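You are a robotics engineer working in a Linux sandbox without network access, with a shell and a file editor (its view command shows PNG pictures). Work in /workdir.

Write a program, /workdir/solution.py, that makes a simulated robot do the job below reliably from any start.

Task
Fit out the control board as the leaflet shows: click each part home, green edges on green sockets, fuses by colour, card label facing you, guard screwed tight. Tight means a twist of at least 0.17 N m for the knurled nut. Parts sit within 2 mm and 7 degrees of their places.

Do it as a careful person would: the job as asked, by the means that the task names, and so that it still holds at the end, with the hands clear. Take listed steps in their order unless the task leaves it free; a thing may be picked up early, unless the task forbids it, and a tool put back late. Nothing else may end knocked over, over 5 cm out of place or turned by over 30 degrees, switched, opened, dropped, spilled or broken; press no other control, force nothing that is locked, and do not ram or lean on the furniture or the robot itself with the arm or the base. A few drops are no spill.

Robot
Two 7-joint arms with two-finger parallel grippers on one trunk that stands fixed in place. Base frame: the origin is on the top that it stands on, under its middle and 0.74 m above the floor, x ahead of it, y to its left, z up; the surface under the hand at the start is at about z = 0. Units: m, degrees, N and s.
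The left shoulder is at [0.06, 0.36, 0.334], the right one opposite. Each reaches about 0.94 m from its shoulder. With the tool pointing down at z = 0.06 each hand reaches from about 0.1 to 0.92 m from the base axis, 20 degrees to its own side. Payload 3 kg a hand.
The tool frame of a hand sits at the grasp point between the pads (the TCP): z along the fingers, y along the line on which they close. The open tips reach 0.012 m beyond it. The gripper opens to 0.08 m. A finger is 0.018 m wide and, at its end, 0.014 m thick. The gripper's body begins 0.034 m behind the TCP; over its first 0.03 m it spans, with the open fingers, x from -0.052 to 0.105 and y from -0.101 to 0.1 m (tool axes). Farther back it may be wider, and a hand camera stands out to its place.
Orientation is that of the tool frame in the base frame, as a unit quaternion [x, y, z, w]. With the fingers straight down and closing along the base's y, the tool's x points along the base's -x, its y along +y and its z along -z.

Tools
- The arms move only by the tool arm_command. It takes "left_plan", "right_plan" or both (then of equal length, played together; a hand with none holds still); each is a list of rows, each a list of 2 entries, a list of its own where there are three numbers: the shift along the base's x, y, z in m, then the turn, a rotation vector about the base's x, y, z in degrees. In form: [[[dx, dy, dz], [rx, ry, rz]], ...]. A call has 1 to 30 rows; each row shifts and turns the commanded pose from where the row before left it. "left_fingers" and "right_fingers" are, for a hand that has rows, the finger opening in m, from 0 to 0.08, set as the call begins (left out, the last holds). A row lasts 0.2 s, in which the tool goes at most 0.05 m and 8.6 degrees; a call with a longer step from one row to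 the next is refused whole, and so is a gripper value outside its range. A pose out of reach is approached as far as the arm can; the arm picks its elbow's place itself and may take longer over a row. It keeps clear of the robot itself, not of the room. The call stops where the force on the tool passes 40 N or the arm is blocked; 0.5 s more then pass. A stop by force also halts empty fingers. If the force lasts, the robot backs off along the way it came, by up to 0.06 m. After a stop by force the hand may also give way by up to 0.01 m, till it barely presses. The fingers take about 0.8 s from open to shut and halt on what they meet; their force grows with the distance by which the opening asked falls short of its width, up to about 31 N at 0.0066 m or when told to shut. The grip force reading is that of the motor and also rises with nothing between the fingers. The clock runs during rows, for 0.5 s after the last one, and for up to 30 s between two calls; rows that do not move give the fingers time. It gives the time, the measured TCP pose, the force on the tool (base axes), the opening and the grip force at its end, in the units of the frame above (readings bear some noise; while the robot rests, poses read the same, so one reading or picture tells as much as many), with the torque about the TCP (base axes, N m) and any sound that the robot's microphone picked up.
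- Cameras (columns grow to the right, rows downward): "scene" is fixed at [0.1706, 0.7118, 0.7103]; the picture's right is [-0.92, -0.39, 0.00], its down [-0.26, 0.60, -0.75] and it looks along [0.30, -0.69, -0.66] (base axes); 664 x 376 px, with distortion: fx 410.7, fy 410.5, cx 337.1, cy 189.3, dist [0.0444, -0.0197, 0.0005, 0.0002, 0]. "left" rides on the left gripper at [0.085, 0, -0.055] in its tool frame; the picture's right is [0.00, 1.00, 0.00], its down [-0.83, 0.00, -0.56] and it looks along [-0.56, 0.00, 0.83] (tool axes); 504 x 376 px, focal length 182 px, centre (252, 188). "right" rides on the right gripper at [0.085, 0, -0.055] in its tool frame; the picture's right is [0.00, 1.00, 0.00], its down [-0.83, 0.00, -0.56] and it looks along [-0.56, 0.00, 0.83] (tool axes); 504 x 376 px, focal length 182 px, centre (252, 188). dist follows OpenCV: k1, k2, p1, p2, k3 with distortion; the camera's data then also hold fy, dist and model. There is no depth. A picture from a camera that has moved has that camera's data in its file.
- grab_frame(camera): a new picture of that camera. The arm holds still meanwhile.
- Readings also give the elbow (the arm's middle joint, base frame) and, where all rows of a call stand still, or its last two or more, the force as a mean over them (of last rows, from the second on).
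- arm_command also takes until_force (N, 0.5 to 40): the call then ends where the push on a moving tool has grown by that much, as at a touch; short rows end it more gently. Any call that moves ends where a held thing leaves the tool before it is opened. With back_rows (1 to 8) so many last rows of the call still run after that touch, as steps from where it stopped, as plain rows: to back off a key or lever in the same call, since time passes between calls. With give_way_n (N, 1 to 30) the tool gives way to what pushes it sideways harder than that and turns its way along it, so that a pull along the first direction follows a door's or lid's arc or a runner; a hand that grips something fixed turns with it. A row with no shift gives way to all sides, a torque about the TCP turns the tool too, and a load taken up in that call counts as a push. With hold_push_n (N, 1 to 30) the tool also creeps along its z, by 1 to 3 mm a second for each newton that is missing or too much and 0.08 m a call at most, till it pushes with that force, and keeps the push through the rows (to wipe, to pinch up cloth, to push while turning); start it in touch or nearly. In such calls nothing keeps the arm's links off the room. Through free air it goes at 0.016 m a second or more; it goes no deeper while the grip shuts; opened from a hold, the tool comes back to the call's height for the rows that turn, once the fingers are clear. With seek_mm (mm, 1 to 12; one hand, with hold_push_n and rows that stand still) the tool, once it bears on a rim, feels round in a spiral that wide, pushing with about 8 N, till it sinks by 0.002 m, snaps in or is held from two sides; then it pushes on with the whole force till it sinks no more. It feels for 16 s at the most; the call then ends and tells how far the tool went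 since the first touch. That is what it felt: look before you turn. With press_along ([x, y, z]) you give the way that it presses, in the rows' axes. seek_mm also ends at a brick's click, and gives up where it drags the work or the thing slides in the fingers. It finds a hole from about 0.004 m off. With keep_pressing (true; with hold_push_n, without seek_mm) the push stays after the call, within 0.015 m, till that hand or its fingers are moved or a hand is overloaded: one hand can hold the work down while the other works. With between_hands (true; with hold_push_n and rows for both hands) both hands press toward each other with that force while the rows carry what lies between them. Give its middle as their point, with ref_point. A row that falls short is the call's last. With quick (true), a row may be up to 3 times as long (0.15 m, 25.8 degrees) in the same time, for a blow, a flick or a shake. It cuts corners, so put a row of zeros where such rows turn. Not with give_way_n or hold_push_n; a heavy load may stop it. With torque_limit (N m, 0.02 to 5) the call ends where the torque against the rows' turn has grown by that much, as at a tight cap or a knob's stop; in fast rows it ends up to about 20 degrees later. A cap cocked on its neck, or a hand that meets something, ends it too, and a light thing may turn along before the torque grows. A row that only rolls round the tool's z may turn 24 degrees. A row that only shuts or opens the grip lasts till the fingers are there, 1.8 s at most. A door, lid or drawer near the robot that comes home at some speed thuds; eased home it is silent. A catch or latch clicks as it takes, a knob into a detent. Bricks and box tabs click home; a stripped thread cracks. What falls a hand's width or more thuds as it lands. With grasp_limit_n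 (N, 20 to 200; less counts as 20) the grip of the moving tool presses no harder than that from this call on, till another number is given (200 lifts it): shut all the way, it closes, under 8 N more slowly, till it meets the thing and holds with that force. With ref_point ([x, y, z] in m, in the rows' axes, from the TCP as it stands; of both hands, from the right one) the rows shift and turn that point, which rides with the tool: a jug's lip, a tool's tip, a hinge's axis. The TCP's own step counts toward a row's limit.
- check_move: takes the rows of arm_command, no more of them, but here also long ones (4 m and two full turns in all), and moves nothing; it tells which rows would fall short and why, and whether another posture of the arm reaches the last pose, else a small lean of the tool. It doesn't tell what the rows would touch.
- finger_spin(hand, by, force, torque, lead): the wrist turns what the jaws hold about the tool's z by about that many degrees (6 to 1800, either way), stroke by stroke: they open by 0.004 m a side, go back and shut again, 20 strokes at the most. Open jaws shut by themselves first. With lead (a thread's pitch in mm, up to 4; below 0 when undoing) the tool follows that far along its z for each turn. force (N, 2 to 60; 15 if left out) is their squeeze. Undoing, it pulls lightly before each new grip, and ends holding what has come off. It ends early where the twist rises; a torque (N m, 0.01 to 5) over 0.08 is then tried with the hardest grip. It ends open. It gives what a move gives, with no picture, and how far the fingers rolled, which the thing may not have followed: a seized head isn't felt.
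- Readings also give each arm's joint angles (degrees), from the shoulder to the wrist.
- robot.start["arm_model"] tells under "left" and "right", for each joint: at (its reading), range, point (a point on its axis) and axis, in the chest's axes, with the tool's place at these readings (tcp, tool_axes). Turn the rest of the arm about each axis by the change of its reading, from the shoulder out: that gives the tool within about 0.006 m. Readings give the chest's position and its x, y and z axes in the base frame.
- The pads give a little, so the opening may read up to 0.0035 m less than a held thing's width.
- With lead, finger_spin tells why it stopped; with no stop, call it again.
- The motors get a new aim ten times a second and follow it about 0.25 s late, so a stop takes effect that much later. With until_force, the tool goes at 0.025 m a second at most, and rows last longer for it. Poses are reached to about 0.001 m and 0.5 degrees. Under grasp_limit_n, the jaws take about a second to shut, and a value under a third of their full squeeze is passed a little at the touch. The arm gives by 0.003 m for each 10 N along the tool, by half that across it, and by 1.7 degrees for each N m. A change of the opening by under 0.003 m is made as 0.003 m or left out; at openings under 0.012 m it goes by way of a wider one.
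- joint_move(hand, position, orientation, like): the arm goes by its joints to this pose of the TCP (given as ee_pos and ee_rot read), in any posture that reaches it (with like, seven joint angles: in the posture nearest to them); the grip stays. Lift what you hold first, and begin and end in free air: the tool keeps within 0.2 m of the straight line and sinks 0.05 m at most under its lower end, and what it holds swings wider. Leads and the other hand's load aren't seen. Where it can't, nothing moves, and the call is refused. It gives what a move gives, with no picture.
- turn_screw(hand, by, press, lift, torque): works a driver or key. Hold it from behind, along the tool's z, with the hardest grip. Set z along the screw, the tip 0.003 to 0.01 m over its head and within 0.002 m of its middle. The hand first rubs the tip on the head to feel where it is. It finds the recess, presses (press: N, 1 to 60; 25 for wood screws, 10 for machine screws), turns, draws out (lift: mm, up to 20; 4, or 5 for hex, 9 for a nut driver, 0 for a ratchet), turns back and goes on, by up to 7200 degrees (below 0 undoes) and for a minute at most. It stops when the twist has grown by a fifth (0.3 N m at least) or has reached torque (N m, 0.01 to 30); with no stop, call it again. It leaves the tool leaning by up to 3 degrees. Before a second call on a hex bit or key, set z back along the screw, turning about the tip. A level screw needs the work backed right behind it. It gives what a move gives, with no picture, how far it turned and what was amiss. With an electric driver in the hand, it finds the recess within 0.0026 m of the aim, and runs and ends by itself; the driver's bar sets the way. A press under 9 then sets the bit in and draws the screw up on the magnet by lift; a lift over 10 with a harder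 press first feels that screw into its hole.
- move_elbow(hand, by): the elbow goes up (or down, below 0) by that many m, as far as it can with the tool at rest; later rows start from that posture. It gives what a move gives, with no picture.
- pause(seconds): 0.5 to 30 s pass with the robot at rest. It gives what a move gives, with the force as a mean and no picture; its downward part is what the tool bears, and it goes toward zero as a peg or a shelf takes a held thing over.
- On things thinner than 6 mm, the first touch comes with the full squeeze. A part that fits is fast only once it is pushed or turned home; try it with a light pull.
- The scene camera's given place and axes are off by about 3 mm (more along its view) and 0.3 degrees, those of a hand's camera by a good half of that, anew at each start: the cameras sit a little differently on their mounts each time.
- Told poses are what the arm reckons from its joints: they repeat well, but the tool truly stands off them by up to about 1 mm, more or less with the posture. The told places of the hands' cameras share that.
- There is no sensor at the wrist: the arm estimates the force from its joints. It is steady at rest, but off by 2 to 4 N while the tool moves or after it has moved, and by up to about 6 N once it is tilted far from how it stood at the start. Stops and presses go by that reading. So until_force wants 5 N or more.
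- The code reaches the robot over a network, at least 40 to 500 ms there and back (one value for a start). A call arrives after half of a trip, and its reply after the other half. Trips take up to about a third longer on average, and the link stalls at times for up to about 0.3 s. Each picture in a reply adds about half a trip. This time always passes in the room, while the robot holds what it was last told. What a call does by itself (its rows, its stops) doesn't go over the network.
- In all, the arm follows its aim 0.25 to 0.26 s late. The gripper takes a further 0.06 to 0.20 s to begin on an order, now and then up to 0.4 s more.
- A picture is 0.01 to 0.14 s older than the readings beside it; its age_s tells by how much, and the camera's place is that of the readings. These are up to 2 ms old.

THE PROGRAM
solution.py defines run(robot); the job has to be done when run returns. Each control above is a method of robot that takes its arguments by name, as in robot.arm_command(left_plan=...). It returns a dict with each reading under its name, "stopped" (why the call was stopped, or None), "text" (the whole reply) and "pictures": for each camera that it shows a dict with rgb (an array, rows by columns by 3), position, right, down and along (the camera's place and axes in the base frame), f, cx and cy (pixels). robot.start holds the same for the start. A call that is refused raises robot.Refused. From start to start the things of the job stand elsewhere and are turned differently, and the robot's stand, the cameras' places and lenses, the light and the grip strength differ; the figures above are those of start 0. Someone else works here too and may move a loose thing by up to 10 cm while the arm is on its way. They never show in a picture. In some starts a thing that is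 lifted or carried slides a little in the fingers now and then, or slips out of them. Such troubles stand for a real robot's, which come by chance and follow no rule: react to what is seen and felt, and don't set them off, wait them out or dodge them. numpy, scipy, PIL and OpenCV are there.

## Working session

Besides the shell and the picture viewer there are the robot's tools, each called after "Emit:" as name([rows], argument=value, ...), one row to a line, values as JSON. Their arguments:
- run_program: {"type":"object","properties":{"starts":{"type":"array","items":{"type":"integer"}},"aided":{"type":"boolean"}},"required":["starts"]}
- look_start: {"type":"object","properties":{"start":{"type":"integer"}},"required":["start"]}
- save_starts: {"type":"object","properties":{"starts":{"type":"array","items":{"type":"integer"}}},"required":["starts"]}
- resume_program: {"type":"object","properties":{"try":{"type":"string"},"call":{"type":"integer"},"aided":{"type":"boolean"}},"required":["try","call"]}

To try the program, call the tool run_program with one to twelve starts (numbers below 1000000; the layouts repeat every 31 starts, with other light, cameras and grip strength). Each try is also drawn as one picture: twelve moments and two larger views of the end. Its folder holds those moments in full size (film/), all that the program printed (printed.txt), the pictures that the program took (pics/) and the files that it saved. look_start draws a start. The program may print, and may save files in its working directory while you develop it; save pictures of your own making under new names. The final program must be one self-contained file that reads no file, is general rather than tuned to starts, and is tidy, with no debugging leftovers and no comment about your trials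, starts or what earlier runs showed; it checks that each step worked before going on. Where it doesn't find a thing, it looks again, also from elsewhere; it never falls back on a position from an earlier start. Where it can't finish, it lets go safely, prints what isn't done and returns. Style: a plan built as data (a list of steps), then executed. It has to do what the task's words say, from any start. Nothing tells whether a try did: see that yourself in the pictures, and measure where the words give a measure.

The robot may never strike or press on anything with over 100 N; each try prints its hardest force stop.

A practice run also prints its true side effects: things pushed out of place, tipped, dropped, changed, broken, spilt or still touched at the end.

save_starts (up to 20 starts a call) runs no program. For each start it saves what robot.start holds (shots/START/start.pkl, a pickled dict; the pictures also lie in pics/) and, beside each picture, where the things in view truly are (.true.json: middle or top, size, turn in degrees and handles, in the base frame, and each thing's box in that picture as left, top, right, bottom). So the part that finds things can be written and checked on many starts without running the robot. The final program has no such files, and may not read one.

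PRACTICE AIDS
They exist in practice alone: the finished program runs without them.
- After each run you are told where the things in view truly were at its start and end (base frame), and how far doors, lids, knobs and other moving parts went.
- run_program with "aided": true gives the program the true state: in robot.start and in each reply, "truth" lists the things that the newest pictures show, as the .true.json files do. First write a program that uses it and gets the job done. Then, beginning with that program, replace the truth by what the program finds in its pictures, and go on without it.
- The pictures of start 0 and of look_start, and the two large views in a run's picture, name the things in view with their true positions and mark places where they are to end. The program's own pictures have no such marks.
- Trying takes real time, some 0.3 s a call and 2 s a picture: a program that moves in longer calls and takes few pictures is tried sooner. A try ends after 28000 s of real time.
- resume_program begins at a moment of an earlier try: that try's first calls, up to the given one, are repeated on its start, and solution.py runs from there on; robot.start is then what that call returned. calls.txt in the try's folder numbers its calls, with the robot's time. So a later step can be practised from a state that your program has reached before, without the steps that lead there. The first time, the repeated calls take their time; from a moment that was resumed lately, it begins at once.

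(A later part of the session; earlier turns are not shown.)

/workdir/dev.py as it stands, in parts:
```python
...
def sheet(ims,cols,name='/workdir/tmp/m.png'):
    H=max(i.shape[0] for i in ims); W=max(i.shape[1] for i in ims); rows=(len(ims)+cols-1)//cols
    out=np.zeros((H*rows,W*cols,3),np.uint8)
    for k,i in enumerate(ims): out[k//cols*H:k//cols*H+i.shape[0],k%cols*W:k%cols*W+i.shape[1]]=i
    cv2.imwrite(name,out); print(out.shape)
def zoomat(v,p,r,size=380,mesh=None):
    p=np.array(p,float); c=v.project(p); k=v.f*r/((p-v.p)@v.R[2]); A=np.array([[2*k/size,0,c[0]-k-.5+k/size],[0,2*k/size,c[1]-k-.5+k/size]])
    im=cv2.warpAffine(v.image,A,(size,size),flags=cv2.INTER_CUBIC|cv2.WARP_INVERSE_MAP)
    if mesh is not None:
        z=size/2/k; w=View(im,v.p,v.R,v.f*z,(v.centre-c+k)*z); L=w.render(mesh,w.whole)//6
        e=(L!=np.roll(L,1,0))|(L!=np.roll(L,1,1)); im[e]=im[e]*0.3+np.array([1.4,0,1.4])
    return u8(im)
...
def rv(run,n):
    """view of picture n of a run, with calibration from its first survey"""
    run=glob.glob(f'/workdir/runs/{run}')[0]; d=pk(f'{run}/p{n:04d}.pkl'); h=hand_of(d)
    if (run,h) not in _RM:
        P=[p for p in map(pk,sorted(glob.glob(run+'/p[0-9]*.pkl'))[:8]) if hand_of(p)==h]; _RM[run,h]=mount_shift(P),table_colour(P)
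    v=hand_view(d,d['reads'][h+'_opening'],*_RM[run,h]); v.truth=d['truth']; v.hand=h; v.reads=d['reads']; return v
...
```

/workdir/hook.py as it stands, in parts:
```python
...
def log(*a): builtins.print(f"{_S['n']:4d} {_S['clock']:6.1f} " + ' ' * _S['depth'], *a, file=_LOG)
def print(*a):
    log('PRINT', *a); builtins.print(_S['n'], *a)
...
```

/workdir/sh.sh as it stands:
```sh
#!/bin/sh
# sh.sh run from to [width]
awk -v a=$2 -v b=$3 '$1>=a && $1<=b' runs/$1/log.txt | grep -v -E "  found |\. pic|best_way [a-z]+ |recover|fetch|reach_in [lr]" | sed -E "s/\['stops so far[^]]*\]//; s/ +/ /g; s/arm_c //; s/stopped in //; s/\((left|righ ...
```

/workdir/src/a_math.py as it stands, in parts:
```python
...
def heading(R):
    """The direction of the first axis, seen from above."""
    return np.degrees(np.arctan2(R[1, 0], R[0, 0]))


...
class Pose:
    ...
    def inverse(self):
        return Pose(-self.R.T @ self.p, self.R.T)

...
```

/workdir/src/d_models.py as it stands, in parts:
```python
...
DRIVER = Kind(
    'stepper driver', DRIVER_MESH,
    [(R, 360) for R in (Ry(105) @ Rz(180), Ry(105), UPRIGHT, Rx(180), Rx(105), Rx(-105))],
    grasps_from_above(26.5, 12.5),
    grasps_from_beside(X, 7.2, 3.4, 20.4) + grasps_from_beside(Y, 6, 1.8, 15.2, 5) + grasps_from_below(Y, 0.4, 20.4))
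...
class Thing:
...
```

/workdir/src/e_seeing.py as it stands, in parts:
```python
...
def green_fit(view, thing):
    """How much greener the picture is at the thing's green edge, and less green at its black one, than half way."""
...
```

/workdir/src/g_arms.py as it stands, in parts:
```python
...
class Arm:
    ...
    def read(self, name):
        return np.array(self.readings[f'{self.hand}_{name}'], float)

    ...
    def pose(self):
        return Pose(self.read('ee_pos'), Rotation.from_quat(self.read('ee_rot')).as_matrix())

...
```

```bash
cd /workdir && cat src/a_math.py src/c_space.py hook.py chaos.py dev.py; ls runs | tail -8
```

```text
"""Fits out the control board: drivers, fuses, wireless module, memory card, guard and nuts."""
import contextlib
import functools
import heapq
import itertools
import re
from dataclasses import dataclass, field, replace

import cv2
import numpy as np
from scipy.spatial.transform import Rotation

MM = 0.001


# ---------------------------------------------------------------- frames

def _rotation(i, j, degrees):
    a = np.radians(np.asarray(degrees, float))
    R = np.zeros(a.shape + (3, 3))
    R[..., 3 - i - j, 3 - i - j] = 1
    R[..., i, i] = R[..., j, j] = np.cos(a)
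    R[..., j, i] = np.sin(a)
    R[..., i, j] = -np.sin(a)
    return R


def Rx(degrees):
    return _rotation(1, 2, degrees)


def Ry(degrees):
    return _rotation(2, 0, degrees)


def Rz(degrees):
    return _rotation(0, 1, degrees)


def turn_between(R0, R1):
    """The rotation vector, in degrees and base axes, that takes R0 to R1."""
    return Rotation.from_matrix(R1 @ R0.T).as_rotvec(degrees=True)


def turn_by(vector):
    return Rotation.from_rotvec(vector, degrees=True).as_matrix()


def heading(R):
    """The direction of the first axis, seen from above."""
    return np.degrees(np.arctan2(R[1, 0], R[0, 0]))


def norm(vector):
    return float(np.linalg.norm(vector))


def unit(vector):
    return vector / (norm(vector) + 1e-12)


class Pose:
    """A rigid frame: position p in metres and axes R."""

    def __init__(self, p=(0, 0, 0), R=np.eye(3)):
        self.p = np.array(p, float)
        self.R = np.array(R, float)

    def __matmul__(self, other):
        if isinstance(other, Pose):
            return Pose(self.p + self.R @ other.p, self.R @ other.R)
        return np.asarray(other) @ self.R.T + self.p

    def inverse(self):
        return Pose(-self.R.T @ self.p, self.R.T)

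    def shifted(self, shift):
        return Pose(self.p + shift, self.R)

    def raised(self, by):
        return self.shifted((0, 0, by))

    def backed(self, by):
        return self.shifted(-by * self.R[:, 2])

    def turned(self, R):
        return Pose(self.p, R @ self.R)


def at(x, y, z, R=np.eye(3)):
    """A pose whose position is given in millimetres."""
    return Pose(np.array([x, y, z]) * MM, R)


X, Y, Z = UPRIGHT = np.eye(3)
DOWN = np.diag([-1.0, 1.0, -1.0])       # the tool pointing down, its camera toward the robot


# ---------------------------------------------------------------- clearances

@dataclass
class Block:
    """A box, swollen round its z by radius: one without length and breadth is a cylinder."""
    pose: Pose
    half: np.ndarray
    radius: float = 0.0


def block(x, y, long_x, long_y, z0, z1, radius=0):
    return Block(at(x, y, (z0 + z1) / 2), np.array([long_x, long_y, z1 - z0]) * MM / 2, radius * MM)


def placed(blocks, pose):
    return [Block(pose @ b.pose, b.half, b.radius) for b in blocks]


def balls_in(blocks):
    """Balls (x, y, z, radius) that fill the blocks."""
    balls = []
    for b in blocks:
        radius = np.clip(b.half.min() / 2, min(b.half.min(), 2.5 * MM), 16 * MM)
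        lines = [np.linspace(-h, h, 1 + int(np.ceil(2 * h / max(1.5 * radius, 5 * MM)))) for h in b.half - radius]
        balls += [[*(b.pose @ np.array(point)), radius] for point in itertools.product(*lines)]
    return np.array(balls)


def carried(balls, poses):
    """The balls as they stand at each of the poses."""
    return np.array([np.c_[pose @ balls[:, :3], balls[:, 3]] for pose in poses])


def clearances(sets, blocks, far=0.03):
    """For each set of balls, its least distance from the blocks, up to far."""
    gaps = np.full(len(sets), far)
    low, high = (sets[..., :3] - sets[..., 3:]).min(1) - far, (sets[..., :3] + sets[..., 3:]).max(1) + far
    for b in blocks:
        reach = abs(b.pose.R) @ b.half + b.radius
        near = ((b.pose.p + reach > low) & (b.pose.p - reach < high)).all(1)
        if near.any():
            beyond = np.maximum(abs((sets[near, :, :3] - b.pose.p) @ b.pose.R) - b.half, 0)
            aside = np.maximum(np.hypot(beyond[..., 0], beyond[..., 1]) - b.radius, 0)
            gaps[near] = np.minimum(gaps[near], (np.hypot(aside, beyond[..., 2]) - sets[near, :, 3]).min(1))
    return gaps


# ================= development hooks
import pickle, time, traceback, sys, builtins
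np.set_printoptions(precision=4, suppress=True, linewidth=200)
_LOG = open('log.txt', 'w', buffering=1)
_S = dict(n=0, pic=0, clock=0, depth=0, truth=None, fit=None)
def log(*a): builtins.print(f"{_S['n']:4d} {_S['clock']:6.1f} " + ' ' * _S['depth'], *a, file=_LOG)
def print(*a):
    log('PRINT', *a); builtins.print(_S['n'], *a)
def _mm(p): return '[' + ' '.join(f'{v * 1e3:.1f}' for v in p) + ']'
def attitude(R):
    axis = np.cross(-Z, R[:, 2])
    lean = unit(axis) * np.degrees(np.arctan2(norm(axis), -R[2, 2]))
    return heading(-turn_by(-lean) @ R), lean
def _att(R):
    y, l = attitude(R); return f'y{y:.0f} l{l[0]:.0f},{l[1]:.0f}'
def _d(o):
    if isinstance(o, Arm): return o.hand
    if isinstance(o, Step): return o.name
    if isinstance(o, Pose): return _mm(o.p) + _att(o.R)
    if isinstance(o, Thing): return f'{o.kind.name}{_mm(o.middle)}h{heading(o.pose.R):.0f} up{o.pose.R[2].round(2)} s{o.share:.2f}'
    if isinstance(o, Way): return f'Way({o.cost:.0f} {o.hand} {_d(o.thing)} w{o.grasp.width * 1e3:.1f} meet {_d(o.meeting)} aside {_d(o.aside)})'
    if isinstance(o, (float, np.floating)): return f'{o:.4f}'
    if isinstance(o, (bool, np.bool_, int, str)) or o is None: return str(o)
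    return '.'
class Spy:
    def __init__(s, r): s.r = r; s.start = r.start; s.Refused = r.Refused; s.last = dict(r.start)
    def __getattr__(s, name):
        def call(**k):
            _S['n'] += 1
            try: r = getattr(s.r, name)(**k)
            except s.Refused as e: log('REFUSED', name, str(e)[:200]); raise
            _S['clock'] = r.get('clock', _S['clock'])
            if name == 'grab_frame':
                c = k['camera']; _S['truth'] = r.get('truth')
                pickle.dump(dict(r['pictures'][c], truth=r.get('truth'), reads={a: b for a, b in s.last.items() if a != 'pictures'}), open(f"p{_S['n']:04d}.pkl", 'wb'))
                log('. pic', c)
            elif name == 'check_move':
                bad = [f'{a}: {b}' for a, b in r.items() if 'short' in a]
                if bad: log('. check', str(bad)[:300])
            else:
                s.last.update(r); h = k.get('hand') or ('left' if 'left_plan' in k else 'right')
                o = {a: b for a, b in k.items() if 'plan' not in a and a not in ('like', 'position', 'orientation', 'hand')}
                extra = [l for l in r['text'].split('\n') if not l.startswith(('left', 'right', 'chest', 'clock', 'stopped', 'stops so'))]
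                log('.', h[0], name[:5], len(k.get(h + '_plan', ())), ' '.join(f"{a.split('_')[-1]}={b if not isinstance(b, float) else round(b, 4)}" for a, b in o.items()), '->',
                    _d(Pose(r[h + '_ee_pos'], Rotation.from_quat(r[h + '_ee_rot']).as_matrix())), 'F', r[h + '_contact_force'], 'T', r[h + '_wrist_torque'][2], 'op', r[h + '_opening'], r[h + '_grip_force'],
                    'q', ' '.join(f'{q:.0f}' for q in r[h + '_joint angles']), (r['stopped'] or '').split(';')[0][:150], str(extra)[:300] if extra else '')
            return r
        return call
def _wrap(cls, name):
    f = getattr(cls, name)
    def g(self, *a, **k):
        log(name, *[_d(x) for x in a]); _S['depth'] += 1; t = time.process_time()
        try:
            r = f(self, *a, **k)
        finally: _S['depth'] -= 1
        if r is not None: log(name, '=', _d(r), f'cpu {time.process_time() - t:.1f}')
        if name in ('look_again', 'look_at_offer'): _err(r)
        if name == 'inspect_load': log('  load', _mm(self.load.pose.p - self.grasp.pose.inverse().p), f'sw{turn_between(self.grasp.pose.inverse().R, self.load.pose.R)[1]:.1f}', f's{self.load.share:.2f}'); _err(self.held)
        if name == 'survey':
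            for t in self.table.things(): log('  found', _d(t))
        return r
    setattr(cls, name, g)
def _err(thing):
    if _S['truth']:
        t = min(_S['truth'], key=lambda t: norm(t['centre'] - thing.middle)); log('  TRUTH', t['name'], t['centre'], t.get('yaw'), t.get('tilt'), 'err', _mm(thing.middle - t['centre']))
for _n in [n for n, f in vars(Fitter).items() if callable(f) and n not in ('__init__', 'clear_for', 'rest', 'grip_again')]: _wrap(Fitter, _n)
_wrap(Planner, 'best_way'); _wrap(Arm, 'inspect_load')
for _s in PLAN: _s.action = getattr(Fitter, _s.action.__name__)
_run = run
def run(robot):
    try: _run(Spy(robot))
    except Exception:
        log(traceback.format_exc()); builtins.print(traceback.format_exc()[-400:])
    log('END cpu', time.process_time())

# ================= forced drops (development only)
import random
_rng = random.Random()
_C = dict(mode=None)
_carry = Fitter.carry_out
def _carry_out(self, step, wanted):
    p = 0.12 if step.kind is DRIVER else 0.5
    _C['mode'] = _rng.choice(['board', 'travel']) if _rng.random() < p else None
    return _carry(self, step, wanted)
Fitter.carry_out = _carry_out
def _drop(arm):
    _C['mode'] = None; name = arm.load.kind.name; arm.load = None
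    arm.set_fingers(arm.opening + 0.01); log('DROP', name); arm.set_fingers(0)
    raise Lost(f'the {name} slipped (forced)')
_swing = Arm.swing
def _swing2(self, posture):
    if self.load and _C['mode'] == 'travel' and _rng.random() < 0.6:
        _swing(self, self.joints + _rng.uniform(0.1, 0.8) * (posture - self.joints)); _drop(self)
    return _swing(self, posture)
Arm.swing = _swing2
_aim = Fitter.aim
def _aim2(self, arm, step):
    r = _aim(self, arm, step)
    if _C['mode'] == 'board':
        arm.shift((_rng.uniform(-0.02, 0.02), _rng.uniform(-0.02, 0.02), 0.015)); _drop(arm)
    return r
Fitter.aim = _aim2
for _s in PLAN: _s.action = getattr(Fitter, _s.action.__name__)
import pickle,glob,time,sys,json
sys.path.insert(0,"/workdir")
for _f in sorted(glob.glob('/workdir/src/[a-z]_*.py')): exec(compile(open(_f).read(),_f,'exec'))
np.set_printoptions(precision=3,suppress=True,linewidth=170)
def pk(f): return pickle.load(open(f,'rb'))
_M={}
def calib(s,c):
    if (s,c) not in _M:
        P=[pk(f'/workdir/sv/{s}/x_s{k}{c}.pkl') for k in range(4)]; _M[s,c]=mount_shift(P),table_colour(P)
    return _M[s,c]
def hand_of(d): return min(('left','right'),key=lambda h:norm(np.array(d['reads'][h+'_ee_pos'])-d['position']))
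def vw(f,s=2):
    d=pk(f); h=hand_of(d); return hand_view(d,d['reads'][h+'_opening'],*calib(s,h[0]))
def truth(s):
    o=[]
    for n in('s1r','s2r','s0r','s3r','s1l','s2l','s0l','s3l'):
        for t in pk(f'/workdir/sv/{s}/x_{n}.pkl')['truth']:
            if not any(t['centre']==u['centre'] for u in o): o.append(t)
    return o
def u8(x): return np.clip(x*140,0,255).astype(np.uint8)[:,:,::-1].copy()
def side(view,mesh,zoom=4,margin=8,win=None):
    w=win or view.window(mesh,margin)
    if (w[1]-w[0]).min()<3: return [np.zeros((10,10,3),np.uint8)]*3
    L=view.render(mesh,w,zoom); col=expected_colours(mesh)
    a=cv2.resize(view.crop(w),None,fx=zoom,fy=zoom,interpolation=cv2.INTER_CUBIC); b=col[L]
    e=(L//6!=np.roll(L//6,1,0))|(L//6!=np.roll(L//6,1,1)); o=a.copy(); o[e]=o[e]*0.3+np.array([1.4,0,1.4])
    return [u8(x) for x in (a,o,b)]
def sheet(ims,cols,name='/workdir/tmp/m.png'):
    H=max(i.shape[0] for i in ims); W=max(i.shape[1] for i in ims); rows=(len(ims)+cols-1)//cols
    out=np.zeros((H*rows,W*cols,3),np.uint8)
    for k,i in enumerate(ims): out[k//cols*H:k//cols*H+i.shape[0],k%cols*W:k%cols*W+i.shape[1]]=i
    cv2.imwrite(name,out); print(out.shape)
def zoomat(v,p,r,size=380,mesh=None):
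    p=np.array(p,float); c=v.project(p); k=v.f*r/((p-v.p)@v.R[2]); A=np.array([[2*k/size,0,c[0]-k-.5+k/size],[0,2*k/size,c[1]-k-.5+k/size]])
    im=cv2.warpAffine(v.image,A,(size,size),flags=cv2.INTER_CUBIC|cv2.WARP_INVERSE_MAP)
    if mesh is not None:
        z=size/2/k; w=View(im,v.p,v.R,v.f*z,(v.centre-c+k)*z); L=w.render(mesh,w.whole)//6
        e=(L!=np.roll(L,1,0))|(L!=np.roll(L,1,1)); im[e]=im[e]*0.3+np.array([1.4,0,1.4])
    return u8(im)
def yaw_of(R): return np.degrees(np.arctan2(R[1,0],R[0,0]))
def survey_views(s):
    import os
    V=[vw(f'/workdir/sv/{s}/x_s{k}{c}.pkl',s) for k in range(4) for c in 'lr']; f=f'/workdir/tmp/leaf{s}.pkl'
    if not os.path.exists(f): L=find_leaflet(V,NOTHING); pickle.dump((L.p,L.R),open(f,'wb'))
    L=Pose(*pk(f))
    for v in V: v.seen,v.clear=contrast(v,STAND_MESH+LEAFLET_MESH.placed(L))
    return V,L
_RM={}
def rv(run,n):
    """view of picture n of a run, with calibration from its first survey"""
    run=glob.glob(f'/workdir/runs/{run}')[0]; d=pk(f'{run}/p{n:04d}.pkl'); h=hand_of(d)
    if (run,h) not in _RM:
        P=[p for p in map(pk,sorted(glob.glob(run+'/p[0-9]*.pkl'))[:8]) if hand_of(p)==h]; _RM[run,h]=mount_shift(P),table_colour(P)
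    v=hand_view(d,d['reads'][h+'_opening'],*_RM[run,h]); v.truth=d['truth']; v.hand=h; v.reads=d['reads']; return v
def near_truth(v,p): return min(v.truth,key=lambda t:norm(np.array(t['centre'])-p))
025_start47
025_start60
025_start61
026_start0
027_start64
027_start67
027_start71
027_start78
```

```bash
cd /workdir && ./sh.sh 027_start71 75 135 190
```

```text
75 . r 3 -> [186.7 164.0 42.2]y-146 l8,-12 F [-2.1, 0.5, 1.4] op 0.0322 0.1 
76 . r 13 force=6 -> [192.5 168.8 17.6]y-145 l9,-13 F [-2.3, -0.4, 1.2] op 0.0322 0.1 
76 reach_in = True
77 . r 1 fingers=0.0 -> [192.4 168.8 17.5]y-145 l9,-13 F [-2.4, -0.4, 1.1] op 0.0199 30.9 
78 . r 9 -> [179.7 159.1 92.3]y-145 l9,-13 F [-1.0, 1.8, -0.7] op 0.0199 31.3 
78 take = True
78 pass_on right Way(197 right driver[187.1 164.9 8.2]h-146 up[ 0.97 0. -0.26] s0.64 w20.4 meet [440.0 -258.7 111.3]y-90 l135,0 aside None)
78 travel right [440.0 -261.4 118.8]y90 l45,-0
79 . r joint 0 -> [402.8 -176.3 111.2]y153 l-11,6 F [-1.0, 0.3, 3.3] op 0.0199 31.1 
80 . r joint 0 -> [400.9 -227.1 104.9]y122 l15,19 F [-0.9, -0.3, 0.8] op 0.0199 31.3 
81 . r joint 0 -> [439.7 -261.6 118.4]y90 l45,-0 F [-0.3, 0.2, 1.9] op 0.0199 30.5 
83 inspect_load .
83 load [0.1 0.1 -0.1] sw0.7 s0.66
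83 TRUTH driver [0.44, -0.249, 0.12] -91.0 45 err [-0.4 -1.5 -0.7]
83 travel left [439.6 -208.0 161.1]y-90 l-45,0 0.0245 .
84 . l 1 fingers=0.0245 -> [239.8 709.8 330.1]y60 l-0,0 F [1.4, -1.0, -0.6] op 0.0241 0.1 
85 . l joint 0 -> [617.7 346.3 321.1]y-22 l-20,-18 F [1.5, -0.4, -1.2] op 0.0241 0.1 
86 . l joint 0 -> [439.5 -208.5 250.8]y-91 l-46,0 F [0.7, 0.3, 1.1] op 0.0241 0.0 
87 . l joint 0 -> [440.0 -208.5 161.4]y-90 l-46,0 F [2.1, -0.8, 2.3] op 0.0241 0.1 
88 look_at_offer left right
89 look_at_offer = driver[441.3 -249.7 119.7]h-90 up[0.71 0. 0.7 ] s0.44
89 TRUTH driver [0.44, -0.249, 0.12] -91.0 45 err [1.3 -0.7 -0.3]
90 . l 3 -> [441.1 -226.1 142.4]y-90 l-45,-0 F [2.3, 0.6, 1.8] op 0.0241 0.1 
91 . l 10 force=6 -> [440.6 -239.0 128.8]y-90 l-45,-0 F [0.5, -1.1, 1.4] op 0.0241 0.1 
92 . l 1 fingers=0.0 -> [440.5 -238.9 129.0]y-90 l-45,-0 F [-1.6, -1.0, 1.4] op 0.0122 31.1 
93 . r 1 fingers=0.0324 -> [439.8 -261.4 118.3]y90 l45,-0 F [-1.2, 0.0, 0.8] op 0.0329 0.0 
94 . r 4 -> [438.9 -304.0 161.3]y90 l45,-0 F [-1.0, 0.9, -0.1] op 0.0329 0.0 
94 travel right [240.0 -710.0 330.0]y-60 l0,-0
95 . r joint 0 -> [452.6 -410.7 239.7]y51 l33,-4 F [-2.0, -0.6, 0.3] op 0.0329 0.1 
96 . r joint 0 -> [419.5 -526.3 323.7]y7 l17,-6 F [-3.2, -0.7, 0.8] op 0.0329 0.0 
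97 . r joint 0 -> [239.7 -710.2 330.0]y-60 l0,-0 F [-3.0, 0.6, 0.9] op 0.0329 0.1 
98 pass_on = left
98 click_home left driver E0
98 gauge left driver E0
98 aim left driver E0
98 travel left [342.6 62.1 67.9]y90 l0,-0
99 . l joint 0 -> [437.3 -100.9 111.9]y180 l-25,11 F [0.3, 0.3, -1.1] op 0.0122 30.7 
100 . l joint 0 -> [392.9 62.5 92.7]y90 l-0,0 F [1.1, -0.4, -0.6] op 0.0122 31.0 
101 . l joint 0 -> [342.7 62.4 68.0]y90 l-0,0 F [0.9, -1.1, 0.7] op 0.0122 31.3 
103 inspect_load . .
103 load [0.7 0.1 -2.2] sw1.4 s0.68
103 TRUTH driver [0.343, 0.063, 0.055] 90.0 1 err [-0.4 -1.0 0.7]
103 aim = [342.3 61.7 41.5]y90 l1,0
103 lower left [342.3 61.7 41.5]y110 l1,0 driver E0
104 . l 3 -> [342.2 60.8 51.9]y110 l2,0 F [1.7, 0.4, 0.1] op 0.0122 31.2 
105 . l 7 force=6 -> [342.4 61.1 48.2]y110 l2,0 F [1.6, -0.3, 1.2] op 0.0122 31.1 row 4 : TOUCH
106 . l 3 n=6 -> [342.5 61.1 48.2]y110 l2,0 F [0.9, 1.6, 7.2] op 0.0122 30.9 
106 lower = 0.0067
106 gauge = [342.3 60.9 42.2]y90 l1,0
106 lower left [342.3 60.9 42.2]y90 l1,0 driver E0
107 . l 1 -> [342.7 61.5 51.0]y110 l2,0 F [0.5, -1.0, -1.8] op 0.0122 30.8 
108 . l 3 -> [342.0 60.9 53.4]y90 l1,0 F [-1.1, -0.6, -1.1] op 0.0122 30.7 
109 . l 8 force=6 -> [343.1 61.0 44.5]y90 l1,0 F [1.2, -1.0, 2.3] op 0.0122 31.0 row 7 : TOUCH
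110 . l 3 n=6 -> [342.8 61.0 43.3]y90 l1,0 F [-1.5, 1.0, 5.0] op 0.0122 31.9 
110 lower = 0.0011
110 press left [342.3 60.9 42.2]y90 l1,0
111 . l 2 -> [342.7 60.9 43.4]y90 l1,0 F [2.7, 1.9, -0.5] op 0.0122 30.7 
112 . l 2 -> [343.0 61.0 43.0]y90 l1,0 F [-2.8, 2.5, 22.7] op 0.0122 31.3 
113 . l 2 -> [343.1 61.0 42.9]y90 l1,-0 F [-0.8, -1.5, 22.0] op 0.0122 30.3 
114 . l 2 -> [343.1 61.5 40.7]y90 l1,-0 F [-1.9, 0.8, 21.8] op 0.0122 30.6 
115 . l 2 -> [343.1 61.4 40.7]y90 l1,-0 F [-3.7, 4.5, 29.0] op 0.0122 31.1 
116 . l 2 -> [343.1 61.4 40.6]y90 l1,-0 F [-4.6, 5.5, 35.8] op 0.0122 30.6 
117 . l 2 -> [343.0 61.4 40.6]y90 l1,0 F [1.7, 0.5, 5.6] op 0.0122 31.5 
117 press = False
118 . l 5 -> [341.9 61.3 60.1]y90 l1,0 F [0.4, -0.7, -2.2] op 0.0122 30.7 
118 gauge left driver E0
118 aim left driver E0
118 travel left [342.7 62.2 65.7]y90 l1,0
119 . l joint 0 -> [343.3 61.9 65.4]y90 l1,0 F [0.1, -2.1, -0.7] op 0.0122 31.0 
121 inspect_load . .
121 load [-1.7 0.0 -0.9] sw1.4 s0.69
121 TRUTH driver [0.343, 0.063, 0.053] 90.0 0 err [0.2 1.3 -1.2]
121 aim = [342.1 59.0 42.8]y90 l1,0
121 lower left [342.9 59.1 42.8]y110 l1,0 driver E0
122 . l 3 -> [342.6 59.1 54.1]y110 l1,0 F [0.4, -0.4, -0.3] op 0.0122 31.1 
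123 . l 8 force=6 -> [342.2 59.2 47.2]y110 l1,0 F [0.9, 0.1, 1.3] op 0.0122 31.3 row 6 : TOUCH
124 . l 3 n=6 -> [342.9 59.2 47.3]y110 l1,0 F [-1.5, 1.7, 7.7] op 0.0122 30.9 
124 lower = 0.0045
124 gauge = [342.1 60.7 41.3]y90 l1,0
124 lower left [342.1 60.7 41.3]y90 l1,0 driver E0
125 . l 1 -> [342.8 59.4 50.4]y110 l1,0 F [-2.0, -0.2, -1.2] op 0.0122 31.0 
126 . l 3 -> [342.0 60.3 52.3]y90 l1,-0 F [0.4, -1.1, -0.8] op 0.0122 31.2 
127 . l 8 force=6 -> [342.5 60.7 44.7]y90 l2,0 F [0.0, -0.1, 1.4] op 0.0122 30.8 row 6 : TOUCH
128 . l 3 n=6 -> [342.7 60.6 42.4]y90 l2,0 F [4.3, -0.3, 2.3] op 0.0122 30.9 
128 lower = 0.0011
128 press left [342.1 60.7 41.3]y90 l1,0
129 . l 2 -> [342.7 60.5 42.2]y90 l2,0 F [0.3, 5.0, 11.9] op 0.0122 31.5 
130 . l 2 -> [342.6 60.6 42.0]y90 l2,-0 F [3.7, 4.7, 20.3] op 0.0122 30.7 
131 . l 2 -> [342.7 60.5 41.9]y90 l2,-0 F [1.9, 3.3, 20.0] op 0.0122 31.0 
132 . l 2 -> [342.7 60.9 42.2]y90 l2,-0 F [-0.4, 3.3, 11.3] op 0.0122 31.0 row 2 : the force on the tool passed its limit at 61 N (the readings are from after the stop) 
132 press = False
133 . l 5 -> [342.8 61.2 60.9]y90 l1,0 F [1.1, 0.0, -4.6] op 0.0122 31.4 
133 gauge left driver E0
133 aim left driver E0
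133 travel left [342.7 59.7 67.0]y90 l1,0
134 . l joint 0 -> [342.4 59.5 67.1]y90 l1,0 F [0.3, -0.1, -3.2] op 0.0122 30.8 
```

```bash
cd /workdir && ./sh.sh 027_start71 62 75 190 | grep -v "^[0-9]* \. " ; grep -E "found" runs/027_start71/log.txt | head -16 | cut -c1-120; ./sh.sh 027_start71 135 260 170 | grep -v "^[0-9]* \. " | grep -E "PRINT|TRUTH|look_again =|put_down|take |survey|click_home|pass_on [lr]"; cat > tmp/b1.py <<'E'
from dev import *
import os
run='027_start71'
ns=[int(os.path.basename(f)[1:5]) for f in sorted(glob.glob(f'runs/{run}/p0*.pkl'))]
print([n for n in ns if 60<n<140])
E
python tmp/b1.py 2>&1 || PYTHONPATH=. python tmp/b1.py
```

```text
63 lower = 0.0011
63 press right [341.7 33.9 41.7]y90 l-0,-0
68 press = True
68 leave right driver E1
70 carry_out = True
70 carry_out driver E0 .
70 best_way = Way(197 right driver[187.1 164.9 8.2]h-146 up[ 0.97 0. -0.26] s0.64 w20.4 meet [440.0 -258.7 111.3]y-90 l135,0 aside None)
70 take right driver[187.1 164.9 8.2]h-146 up[ 0.97 0. -0.26] s0.64 .
70 travel right [179.6 159.8 75.3]y-146 l8,-12 0.0324 .
73 look_again right driver[187.1 164.9 8.2]h-146 up[ 0.97 0. -0.26] s0.64
74 look_again = driver[186.9 164.2 8.2]h-146 up[ 0.97 0. -0.26] s0.91
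74 TRUTH driver [0.187, 0.165, 0.008] -146.0 105 err [-0.1 -0.8 0.2]
  22   26.1     found leaflet[626.0 87.0 132.0]h2 up[0. 0. 1.] s1.00
  22   26.1     found board[314.6 90.0 29.3]h0 up[0. 0. 1.] s0.48
  22   26.1     found rack[231.2 -138.6 8.9]h81 up[0. 0. 1.] s0.43
  22   26.1     found guard[368.5 -150.4 3.7]h101 up[0. 0. 1.] s0.75
  22   26.1     found memory card[223.3 -188.8 21.0]h-98 up[0. 0. 1.] s0.79
  22   26.1     found knurled nut[193.4 -3.2 6.0]h4 up[0. 0. 1.] s0.84
  22   26.1     found stepper driver[318.5 408.7 8.0]h125 up[ 0.97  0.   -0.26] s0.84
  22   26.1     found yellow fuse[180.3 63.4 1.6]h-2 up[0.   1.   0.05] s0.82
  22   26.1     found blue fuse[168.9 -141.4 2.3]h-17 up[0.   1.   0.05] s0.81
  22   26.1     found stepper driver[174.6 239.3 8.4]h-86 up[ 0.97  0.   -0.26] s0.78
  22   26.1     found knurled nut[90.5 -2.7 6.2]h4 up[0. 0. 1.] s0.74
  22   26.1     found stepper driver[449.8 15.3 7.2]h104 up[ 0.97  0.   -0.26] s0.70
  22   26.1     found stepper driver[187.1 164.9 8.2]h-146 up[ 0.97  0.   -0.26] s0.64
  22   26.1     found stepper driver[460.6 122.3 8.2]h-17 up[ 0.97  0.   -0.26] s0.62
  22   26.1     found wireless module[489.5 307.5 5.3]h-179 up[0. 0. 1.] s0.54
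 473  710.2       REFUSED joint_move it found no way there; nothing moved
136 TRUTH driver [0.343, 0.061, 0.054] 90.0 1 err [-0.6 -0.9 1.1]
147 PRINT driver E0: the driver does not click home
147 put_down left [420.0 -60.0 0.0]y-90 l0,0
159 take right driver[420.0 -60.0 11.9]h90 up[0. 0. 1.] s1.00 .
164 look_again = driver[418.9 -60.2 12.0]h-90 up[0. 0. 1.] s0.67
164 TRUTH driver [0.42, -0.06, 0.012] -90.0 0 err [-1.1 -0.2 -0.0]
164 take = False
164 take right driver[418.9 -60.2 12.0]h-90 up[0. 0. 1.] s0.67 .
167 look_again = driver[418.9 -59.9 12.0]h-89 up[0. 0. 1.] s0.72
167 TRUTH driver [0.42, -0.06, 0.012] -90.0 0 err [-1.1 0.1 -0.0]
171 take = True
171 click_home right driver E0
175 TRUTH driver [0.343, 0.062, 0.053] -90.0 1 err [-0.3 0.5 -0.8]
190 take right driver[318.5 408.7 8.0]h125 up[ 0.97 0. -0.26] s0.84 .
195 look_again = driver[318.1 407.8 7.8]h124 up[ 0.97 0. -0.26] s0.63
195 TRUTH driver [0.319, 0.408, 0.008] 125.0 105 err [-0.9 -0.2 -0.2]
200 take = True
200 put_down right [408.5 238.9 10.5]y-175 l7,-75
207 take left driver[420.0 240.0 7.4]h5 up[ 0.97 0. -0.26] s1.00 .
215 look_again = driver[422.3 241.4 7.8]h4 up[ 0.97 0. -0.26] s0.88
215 TRUTH driver [0.422, 0.241, 0.008] 4.0 105 err [0.3 0.4 -0.2]
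219 take = True
219 pass_on left Way(59 left driver[420.0 240.0 7.4]h5 up[ 0.97 0. -0.26] s1.00 w20.4 meet [440.0 258.7 111.3]y90 l-135,0 aside None)
224 TRUTH driver [0.44, 0.25, 0.12] 91.0 45 err [0.2 0.5 0.6]
230 TRUTH driver [0.44, 0.25, 0.12] 91.0 45 err [-0.2 0.1 -1.2]
239 click_home right driver Z
244 TRUTH driver [0.343, 0.09, 0.054] -90.0 0 err [-0.7 0.9 -0.5]
256 take right driver[174.6 239.3 8.4]h-86 up[ 0.97 0. -0.26] s0.78 .
[74, 83, 89, 98, 103, 121, 136]
```

```bash
cd /workdir && cat > tmp/b1.py <<'E'
from dev import *
run='027_start71'
ims=[]
for n in (89,98,103):
    v=rv(run,n); ims.append(zoomat(v,v.tool@np.array([0,0,0.014]) if n!=89 else (0.44,-0.249,0.12),0.03,420))
    for g in DRIVER.fitting:
        th=Thing(DRIVER,v.tool@g.pose.inverse()); print(n,round(heading(th.pose.R)),round(green_fit(v,th),2))
sheet(ims,3)
E
PYTHONPATH=. python tmp/b1.py
```

```text
Traceback (most recent call last):
  File "/workdir/tmp/b1.py", line 1, in <module>
    from dev import *
  File "/workdir/dev.py", line 3, in <module>
    for _f in sorted(glob.glob('/workdir/src/[a-z]_*.py')): exec(compile(open(_f).read(),_f,'exec'))
                                                            ~~~~^^^^^^^^^^^^^^^^^^^^^^^^^^^^^^^^^^^^
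  File "/workdir/src/a_math.py", line 9, in <module>
    import cv2
ModuleNotFoundError: No module named 'cv2'
```

View /workdir/tmp/m.png

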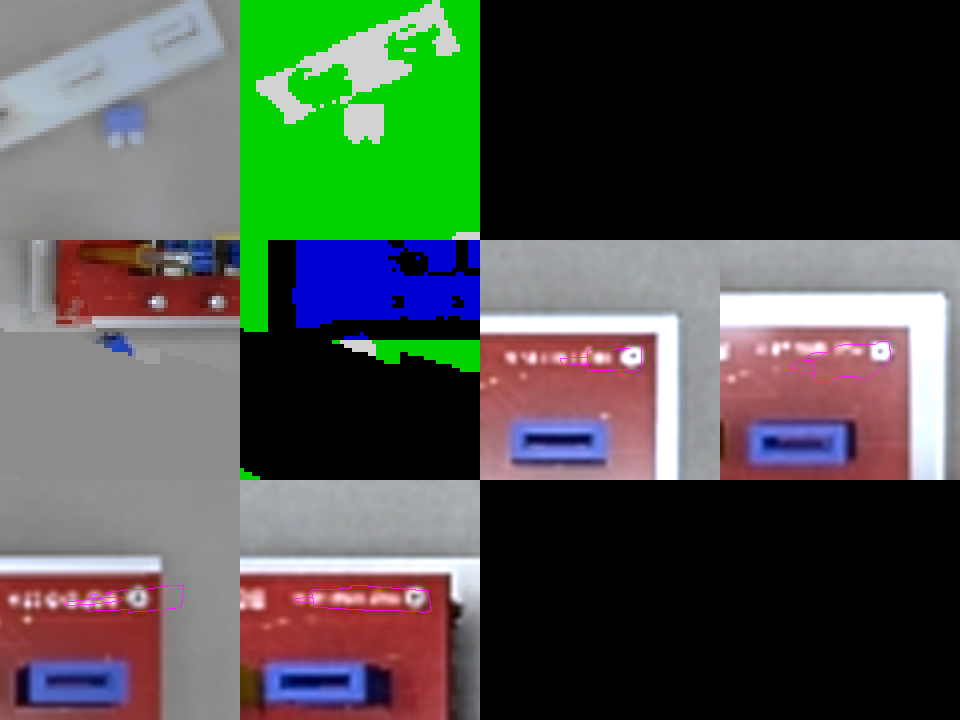

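```bash
cd /workdir && echo $PYTHONPATH; cat > py <<'E'
#!/bin/sh
cd /workdir; OMP_NUM_THREADS=1 PYTHONPATH=/workdir:$PYTHONPATH exec python "$@"
E
chmod +x py; ./py tmp/b1.py
```

```text
89 -90 -51.39
89 90 38.07
98 -90 -1.41
98 90 6.38
103 90 22.27
103 -90 -11.7
(420, 1260, 3)
```

View /workdir/tmp/m.png

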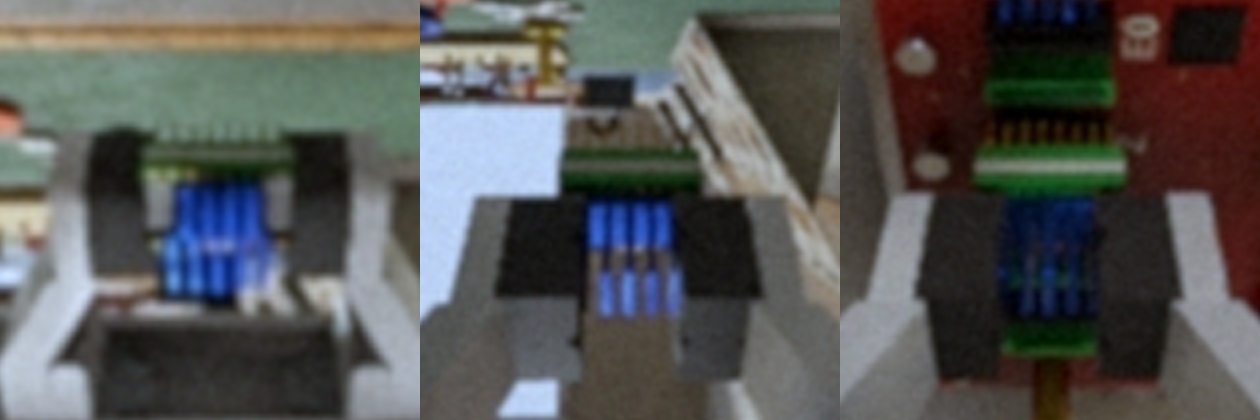

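```bash
cd /workdir && grep -n -E "PRINT" runs/027_start71/log.txt | cut -c1-140; ./sh.sh 027_start71 680 760 180 | grep -v "joint 0" | head -70
```

```text
272: 147  220.5   PRINT driver E0: the stepper driver does not click home
1226: 699 1071.0   PRINT left nut: the knurled nut slipped out of the right hand
1316: 747 1152.5   PRINT left nut: the knurled nut is no longer where it was
1405: 794 1232.2   PRINT left nut: the knurled nut is no longer where it was
1494: 841 1311.4   PRINT left nut: the knurled nut is no longer where it was
1574: 882 1364.8   PRINT left nut: no knurled nut is found within reach
1658: 925 1448.9   PRINT left nut: the knurled nut is no longer where it was
1664: 927 1455.2  PRINT Not done: left nut
680 look_again = knurled nut[419.7 -58.3 6.9]h-84 up[0. 0. 1.] s0.77
680 TRUTH knurled nut [0.421, -0.058, 0.007] 110.0 0 err [-1.3 -0.3 -0.1]
681 . r 3 -> [420.3 -58.1 39.5]y156 l0,0 F [-0.7, 0.3, 1.9] op 0.0369 0.1 
682 . r 13 force=6 -> [420.0 -57.9 14.7]y156 l0,-0 F [-2.3, -0.9, 2.1] op 0.0369 0.0 
682 reach_in = True
683 . r 1 fingers=0.0 -> [420.0 -57.9 14.8]y156 l0,-0 F [-2.4, -0.9, 2.1] op 0.0241 30.9 
684 . r 9 -> [420.0 -58.0 91.4]y156 l0,-0 F [-3.5, 0.6, 0.2] op 0.0241 30.9 
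684 take = True
684 screw_on right left nut
684 gauge right left nut
684 aim right left nut
684 travel right [342.3 175.1 94.8]y-120 l0,-0
688 inspect_load . .
688 load [-0.4 0.0 0.8] sw0.1 s0.51
688 TRUTH knurled nut [0.343, 0.175, 0.088] -166.0 1 err [-0.5 0.0 -1.2]
688 aim = [342.8 174.7 70.0]y-120 l-0,0
688 lower right [342.8 174.7 70.0]y-120 l-0,0 left nut
689 . r 2 -> [342.7 174.3 81.2]y-120 l-0,0 F [-2.0, 1.6, 0.0] op 0.0241 30.9 
690 . r 8 force=6 -> [342.0 173.7 76.4]y-120 l-0,0 F [-0.4, -1.2, -0.2] op 0.0242 31.0 row 4 : TOUCH
691 . r 3 n=6 -> [342.0 173.7 76.4]y-120 l-0,0 F [-3.7, -5.3, 5.3] op 0.0242 31.2 
691 lower = 0.0064
691 gauge = [343.0 175.1 70.4]y-120 l-0,0
691 lower right [343.0 175.1 70.4]y-120 l-0,0 left nut
692 . r 1 -> [342.3 174.1 77.3]y-120 l-0,0 F [-1.9, -4.2, -1.4] op 0.0242 30.9 
693 . r 1 -> [343.7 174.9 83.5]y-120 l0,-0 F [-0.8, 2.0, -1.6] op 0.0242 31.2 
694 . r 9 force=6 -> [342.6 174.9 77.6]y-120 l0,-0 F [-0.3, 1.2, -0.2] op 0.0241 31.1 row 5 : TOUCH
695 . r 3 n=6 -> [342.6 174.9 77.5]y-120 l-0,-0 F [-1.9, -1.2, 5.5] op 0.0241 31.0 
695 lower = 0.0071
695 start_thread right 240
696 . r 30 -> [342.7 174.8 76.5]y15 l0,-0 F [-2.7, -1.8, 1.9] op 0.0241 31.0 
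697 . r 2 -> [342.7 174.8 76.4]y0 l0,-0 F [0.1, -1.0, 4.3] op 0.0241 30.8 
698 . r 3 -> [342.7 174.7 76.4]y0 l0,-0 F [1.2, 1.6, -2.9] op 0.0241 30.5 
698 start_thread = False
699 . r 5 -> [342.3 174.6 98.9]y0 l0,-0 F [-0.8, 0.8, 0.3] op 0.0 24.2 row 5 : the held thing left the tool 
699 PRINT left nut: the knurled nut slipped out of the right hand
699 travel right [240.0 -710.0 330.0]y-60 l0,-0
702 survey .
702 travel left [439.4 420.0 286.7]y0 l0,34 0.0800
703 . l 1 fingers=0.08 -> [239.6 709.4 330.4]y60 l0,-0 F [0.2, 0.7, -0.8] op 0.0797 0.1 
705 travel left [439.4 150.0 286.7]y0 l0,34 0.0800
707 travel left [299.4 150.0 176.7]y0 l0,34 0.0800
709 travel left [309.4 420.0 176.7]y0 l0,34 0.0800
711 travel left [479.4 280.0 296.7]y0 l0,34 0.0800
713 travel left [369.4 280.0 156.7]y0 l0,34 0.0800
715 travel left [369.4 60.0 156.7]y0 l0,34 0.0800
717 travel left [259.4 200.0 136.7]y0 l0,34 0.0800
719 travel left [240.0 710.0 330.0]y60 l0,-0
721 travel right [439.4 -420.0 286.7]y0 l0,34 0.0800
722 . r 1 fingers=0.08 -> [240.0 -710.1 330.5]y-60 l0,-0 F [-2.3, 0.6, 0.3] op 0.08 0.1 
725 travel right [439.4 -150.0 286.7]y0 l0,34 0.0800
727 travel right [299.4 -150.0 176.7]y0 l0,34 0.0800
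729 travel right [309.4 -420.0 176.7]y0 l0,34 0.0800
731 travel right [479.4 -280.0 296.7]y0 l0,34 0.0800
733 travel right [369.4 -280.0 156.7]y0 l0,34 0.0800
735 travel right [369.4 -60.0 156.7]y0 l0,34 0.0800
737 travel right [259.4 -200.0 136.7]y0 l0,34 0.0800
739 travel right [240.0 -710.0 330.0]y-60 l0,-0
741 best_way = Way(240 right knurled nut[347.0 217.0 6.9]h-14 up[0. 0. 1.] s0.38 w24.6 meet None aside None)
741 take right knurled nut[347.0 217.0 6.9]h-14 up[0. 0. 1.] s0.38 .
741 travel right [347.0 217.0 74.2]y76 l0,-0 0.0366 .
742 . r 1 fingers=0.0366 -> [240.1 -710.0 330.4]y-60 l-0,-0 F [-3.1, -1.0, -1.5] op 0.0361 0.1 
746 look_again right knurled nut[347.0 217.0 6.9]h-14 up[0. 0. 1.] s0.38
747 PRINT left nut: the knurled nut is no longer where it was
747 travel right [240.0 -710.0 330.0]y-60 l0,-0
750 survey .
750 travel left [439.4 420.0 286.7]y0 l0,34 0.0800
752 travel left [439.4 150.0 286.7]y0 l0,34 0.0800
754 travel left [299.4 150.0 176.7]y0 l0,34 0.0800
756 travel left [309.4 420.0 176.7]y0 l0,34 0.0800
758 travel left [479.4 280.0 296.7]y0 l0,34 0.0800
```

```bash
cd /workdir && cat > tmp/b2.py <<'E'
import glob,re
out=[]
for f in sorted(glob.glob('runs/02[2-7]_*/log.txt')):
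    L=open(f).read().split('\n')
    for i,l in enumerate(L):
        if 'start_thread =' in l:
            j=i-1
            rows=[]
            while 'start_thread' not in L[j]:
                m=re.search(r'-> \[\S+ \S+ (\S+)\].* F \[\S+ \S+ (\S+)\]',L[j])
                if m: rows.insert(0,(float(m[1]),float(m[2])))
                j-=1
            ok='True' in l
            a,b=(rows[-3],rows[-2]) if ok else (rows[-2],rows[-1])
            out.append(f"{'T' if ok else 'F'} dz{b[0]-a[0]:.1f} F{a[1]:.0f}>{b[1]:.0f}")
print(' | '.join(out))
E
python tmp/b2.py; ./sh.sh 027_start78 676 835 170 | grep -v -E "joint 0|^[0-9]+ travel|REFUSED" | head -90
```

```text
T dz0.1 F6>-6 | T dz0.7 F-0>-15 | T dz0.0 F4>-7 | T dz0.0 F8>-9 | T dz0.0 F3>-5 | T dz0.0 F7>-5 | T dz0.0 F5>-8 | F dz0.0 F4>-3 | T dz0.1 F2>-11 | T dz0.0 F2>-6
676 . r 4 -> [234.0 31.6 81.4]y-91 l1,-0 F [-1.4, -0.3, -1.5] op 0.0398 0.2 
676 carry_out = True
676 carry_out memory card .
676 best_way = Way(806 right memory card[154.5 -265.6 21.0]h-117 up[0. 0. 1.] s0.74 w2.1 meet None aside None)
676 take right memory card[154.5 -265.6 21.0]h-117 up[0. 0. 1.] s0.74 .
677 . r 1 fingers=0.0141 -> [234.1 31.8 81.4]y-91 l1,-0 F [-1.4, -0.2, -1.2] op 0.0139 0.1 
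683 . check ["right hand would fall short: row 1, 2, 3, 4 (row 1: the arm would meet the robot's body; short by 0.017 m and 0.0 degrees; another posture of the arm reache
683 take = False
683 best_way = Way(1201 right memory card[154.5 -265.6 21.0]h-117 up[0. 0. 1.] s0.74 w2.1 meet None aside None)
683 take right memory card[154.5 -265.6 21.0]h-117 up[0. 0. 1.] s0.74 .
687 . r 14 -> [259.0 -22.4 142.4]y100 l28,-8 F [2.6, -1.0, -0.9] op 0.0139 0.0 
689 . r 12 -> [159.0 -106.6 114.4]y173 l17,3 F [1.7, 1.2, -2.4] op 0.0139 0.1 
691 . r 12 -> [142.8 -199.7 100.9]y-144 l7,3 F [-0.6, -1.7, 0.7] op 0.0139 0.0 row 9 : the arm was blocked (arm near the robot's body) 
693 . r 16 -> [202.5 -44.4 131.1]y133 l25,-1 F [-1.5, -1.1, -1.9] op 0.0139 0.0 
696 take = False
696 best_way = Way(536 right memory card[154.5 -265.6 21.0]h-117 up[0. 0. 1.] s0.74 w2.2 meet None aside [280.0 -220.0 0.0]y63 l0,0)
696 take right memory card[154.5 -265.6 21.0]h-117 up[0. 0. 1.] s0.74 .
701 look_again right memory card[154.5 -265.6 21.0]h-117 up[0. 0. 1.] s0.74
702 look_again = memory card[154.2 -264.9 21.2]h-117 up[0. 0. 1.] s0.62
702 TRUTH memory card [0.155, -0.266, 0.021] -116.0 0 err [-0.8 1.1 0.2]
703 . r 3 -> [164.2 -243.8 43.2]y63 l-43,21 F [1.0, -2.4, 2.0] op 0.0139 0.0 
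704 . r 13 force=6 -> [156.3 -260.1 26.5]y63 l-43,21 F [0.8, -0.7, 0.7] op 0.0139 0.0 
704 reach_in = True
705 . r 1 fingers=0.0 -> [156.5 -260.1 26.5]y63 l-43,22 F [2.5, 0.7, 1.2] op 0.0091 31.0 
706 . r 1 fingers=0.0142 -> [156.4 -260.1 26.5]y64 l-43,21 F [2.3, 0.8, 1.1] op 0.0141 0.0 
707 . r 3 -> [177.0 -221.0 66.2]y63 l-43,22 F [1.0, -0.3, 1.1] op 0.0141 0.0 
707 PRINT memory card: the right hand did not get hold of the memory card
709 survey .
710 . l 1 fingers=0.08 -> [239.5 710.1 329.5]y60 l-0,-0 F [-1.7, -1.5, 1.3] op 0.08 0.0 
729 . r 1 fingers=0.08 -> [240.3 -709.9 330.7]y-60 l0,-0 F [0.1, -1.8, -0.4] op 0.08 0.1 
748 best_way = Way(568 left memory card[154.6 -265.3 20.5]h-117 up[0. 0. 1.] s0.59 w2.2 meet None aside [280.0 -140.0 0.0]y-57 l0,0)
748 take left memory card[154.6 -265.3 20.5]h-117 up[0. 0. 1.] s0.59 .
749 . l 1 fingers=0.0142 -> [240.2 709.8 330.2]y60 l-0,-0 F [-2.0, -1.9, 0.8] op 0.0139 0.0 
753 look_again left memory card[154.6 -265.3 20.5]h-117 up[0. 0. 1.] s0.59
754 look_again = memory card[154.8 -266.2 20.5]h-116 up[0. 0. 1.] s0.60
754 TRUTH memory card [0.155, -0.266, 0.021] -116.0 2 err [-0.2 -0.2 -0.5]
755 . l 3 -> [165.7 -244.7 41.4]y64 l-43,21 F [1.1, -1.0, 3.1] op 0.0139 0.0 
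756 . l 13 force=6 -> [156.3 -261.5 26.5]y64 l-43,21 F [-0.1, -1.3, 1.4] op 0.0139 0.0 
756 reach_in = True
757 . l 1 fingers=0.0 -> [156.2 -262.0 26.4]y64 l-43,21 F [0.4, -0.6, 1.7] op 0.0091 30.9 
758 . l 1 fingers=0.0142 -> [156.2 -262.0 26.3]y64 l-43,21 F [0.4, -0.4, 1.7] op 0.0141 0.1 
759 . l 3 -> [176.7 -220.7 64.9]y64 l-43,21 F [-1.4, -1.2, 0.9] op 0.0141 0.0 
759 PRINT memory card: the left hand did not get hold of the memory card
762 survey .
763 . l 1 fingers=0.08 -> [240.0 709.9 330.2]y60 l0,-0 F [0.2, -0.8, 0.5] op 0.0798 0.1 
800 best_way = Way(603 left memory card[153.6 -264.6 20.6]h-117 up[0. 0. 1.] s0.74 w8.2 meet None aside [280.0 -140.0 0.0]y-57 l0,0)
800 take left memory card[153.6 -264.6 20.6]h-117 up[0. 0. 1.] s0.74 .
801 . l 1 fingers=0.0202 -> [240.5 710.2 329.9]y60 l-0,0 F [-2.5, -1.4, 1.0] op 0.0202 0.0 
805 look_again left memory card[153.6 -264.6 20.6]h-117 up[0. 0. 1.] s0.74
806 look_again = memory card[153.7 -265.4 20.6]h-117 up[0. 0. 1.] s0.56
806 TRUTH memory card [0.154, -0.265, 0.021] -117.0 0 err [-0.3 -0.4 -0.4]
807 . l 3 -> [169.1 -247.7 42.2]y48 l-36,32 F [0.3, 0.9, -0.3] op 0.0202 0.0 
808 . l 13 force=6 -> [157.3 -261.3 25.0]y48 l-36,32 F [-0.7, 0.1, 1.5] op 0.0202 0.1 
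808 reach_in = True
809 . l 1 fingers=0.0 -> [157.6 -261.4 25.5]y48 l-36,32 F [-0.8, 0.8, 0.0] op 0.0091 31.1 
810 . l 8 -> [187.5 -228.2 82.9]y48 l-36,32 F [0.5, -0.3, 0.9] op 0.0091 31.1 
810 take = True
810 put_down left [280.0 -140.0 0.0]y-57 l0,0
814 . l 5 -> [280.5 -144.9 31.6]y-72 l46,15 F [-3.4, -0.9, 0.6] op 0.0091 31.0 
815 . l 8 force=6 -> [281.0 -145.8 25.0]y-72 l46,15 F [-3.9, -1.9, -0.6] op 0.0091 31.4 row 6 : TOUCH
816 . l 1 fingers=0.0202 -> [280.9 -145.8 24.9]y-72 l46,15 F [-3.9, -1.8, -0.4] op 0.0202 0.0 
817 . l 4 -> [294.9 -186.7 60.9]y-72 l46,15 F [-2.9, -0.3, -1.9] op 0.0202 0.1 
817 best_way = Way(67 left memory card[280.0 -140.0 16.0]h123 up[0. 0. 1.] s1.00 w2.1 meet None aside None)
817 take left memory card[280.0 -140.0 16.0]h123 up[0. 0. 1.] s1.00 .
818 . l 1 fingers=0.0141 -> [295.1 -186.7 61.1]y-72 l46,15 F [-2.9, -0.5, -1.7] op 0.0141 0.1 
822 look_again left memory card[280.0 -140.0 16.0]h123 up[0. 0. 1.] s1.00
823 PRINT memory card: the memory card is no longer where it was
827 survey .
828 . l 1 fingers=0.08 -> [239.9 710.1 330.1]y60 l-0,-0 F [-1.4, -1.6, 0.5] op 0.0798 0.1 
```

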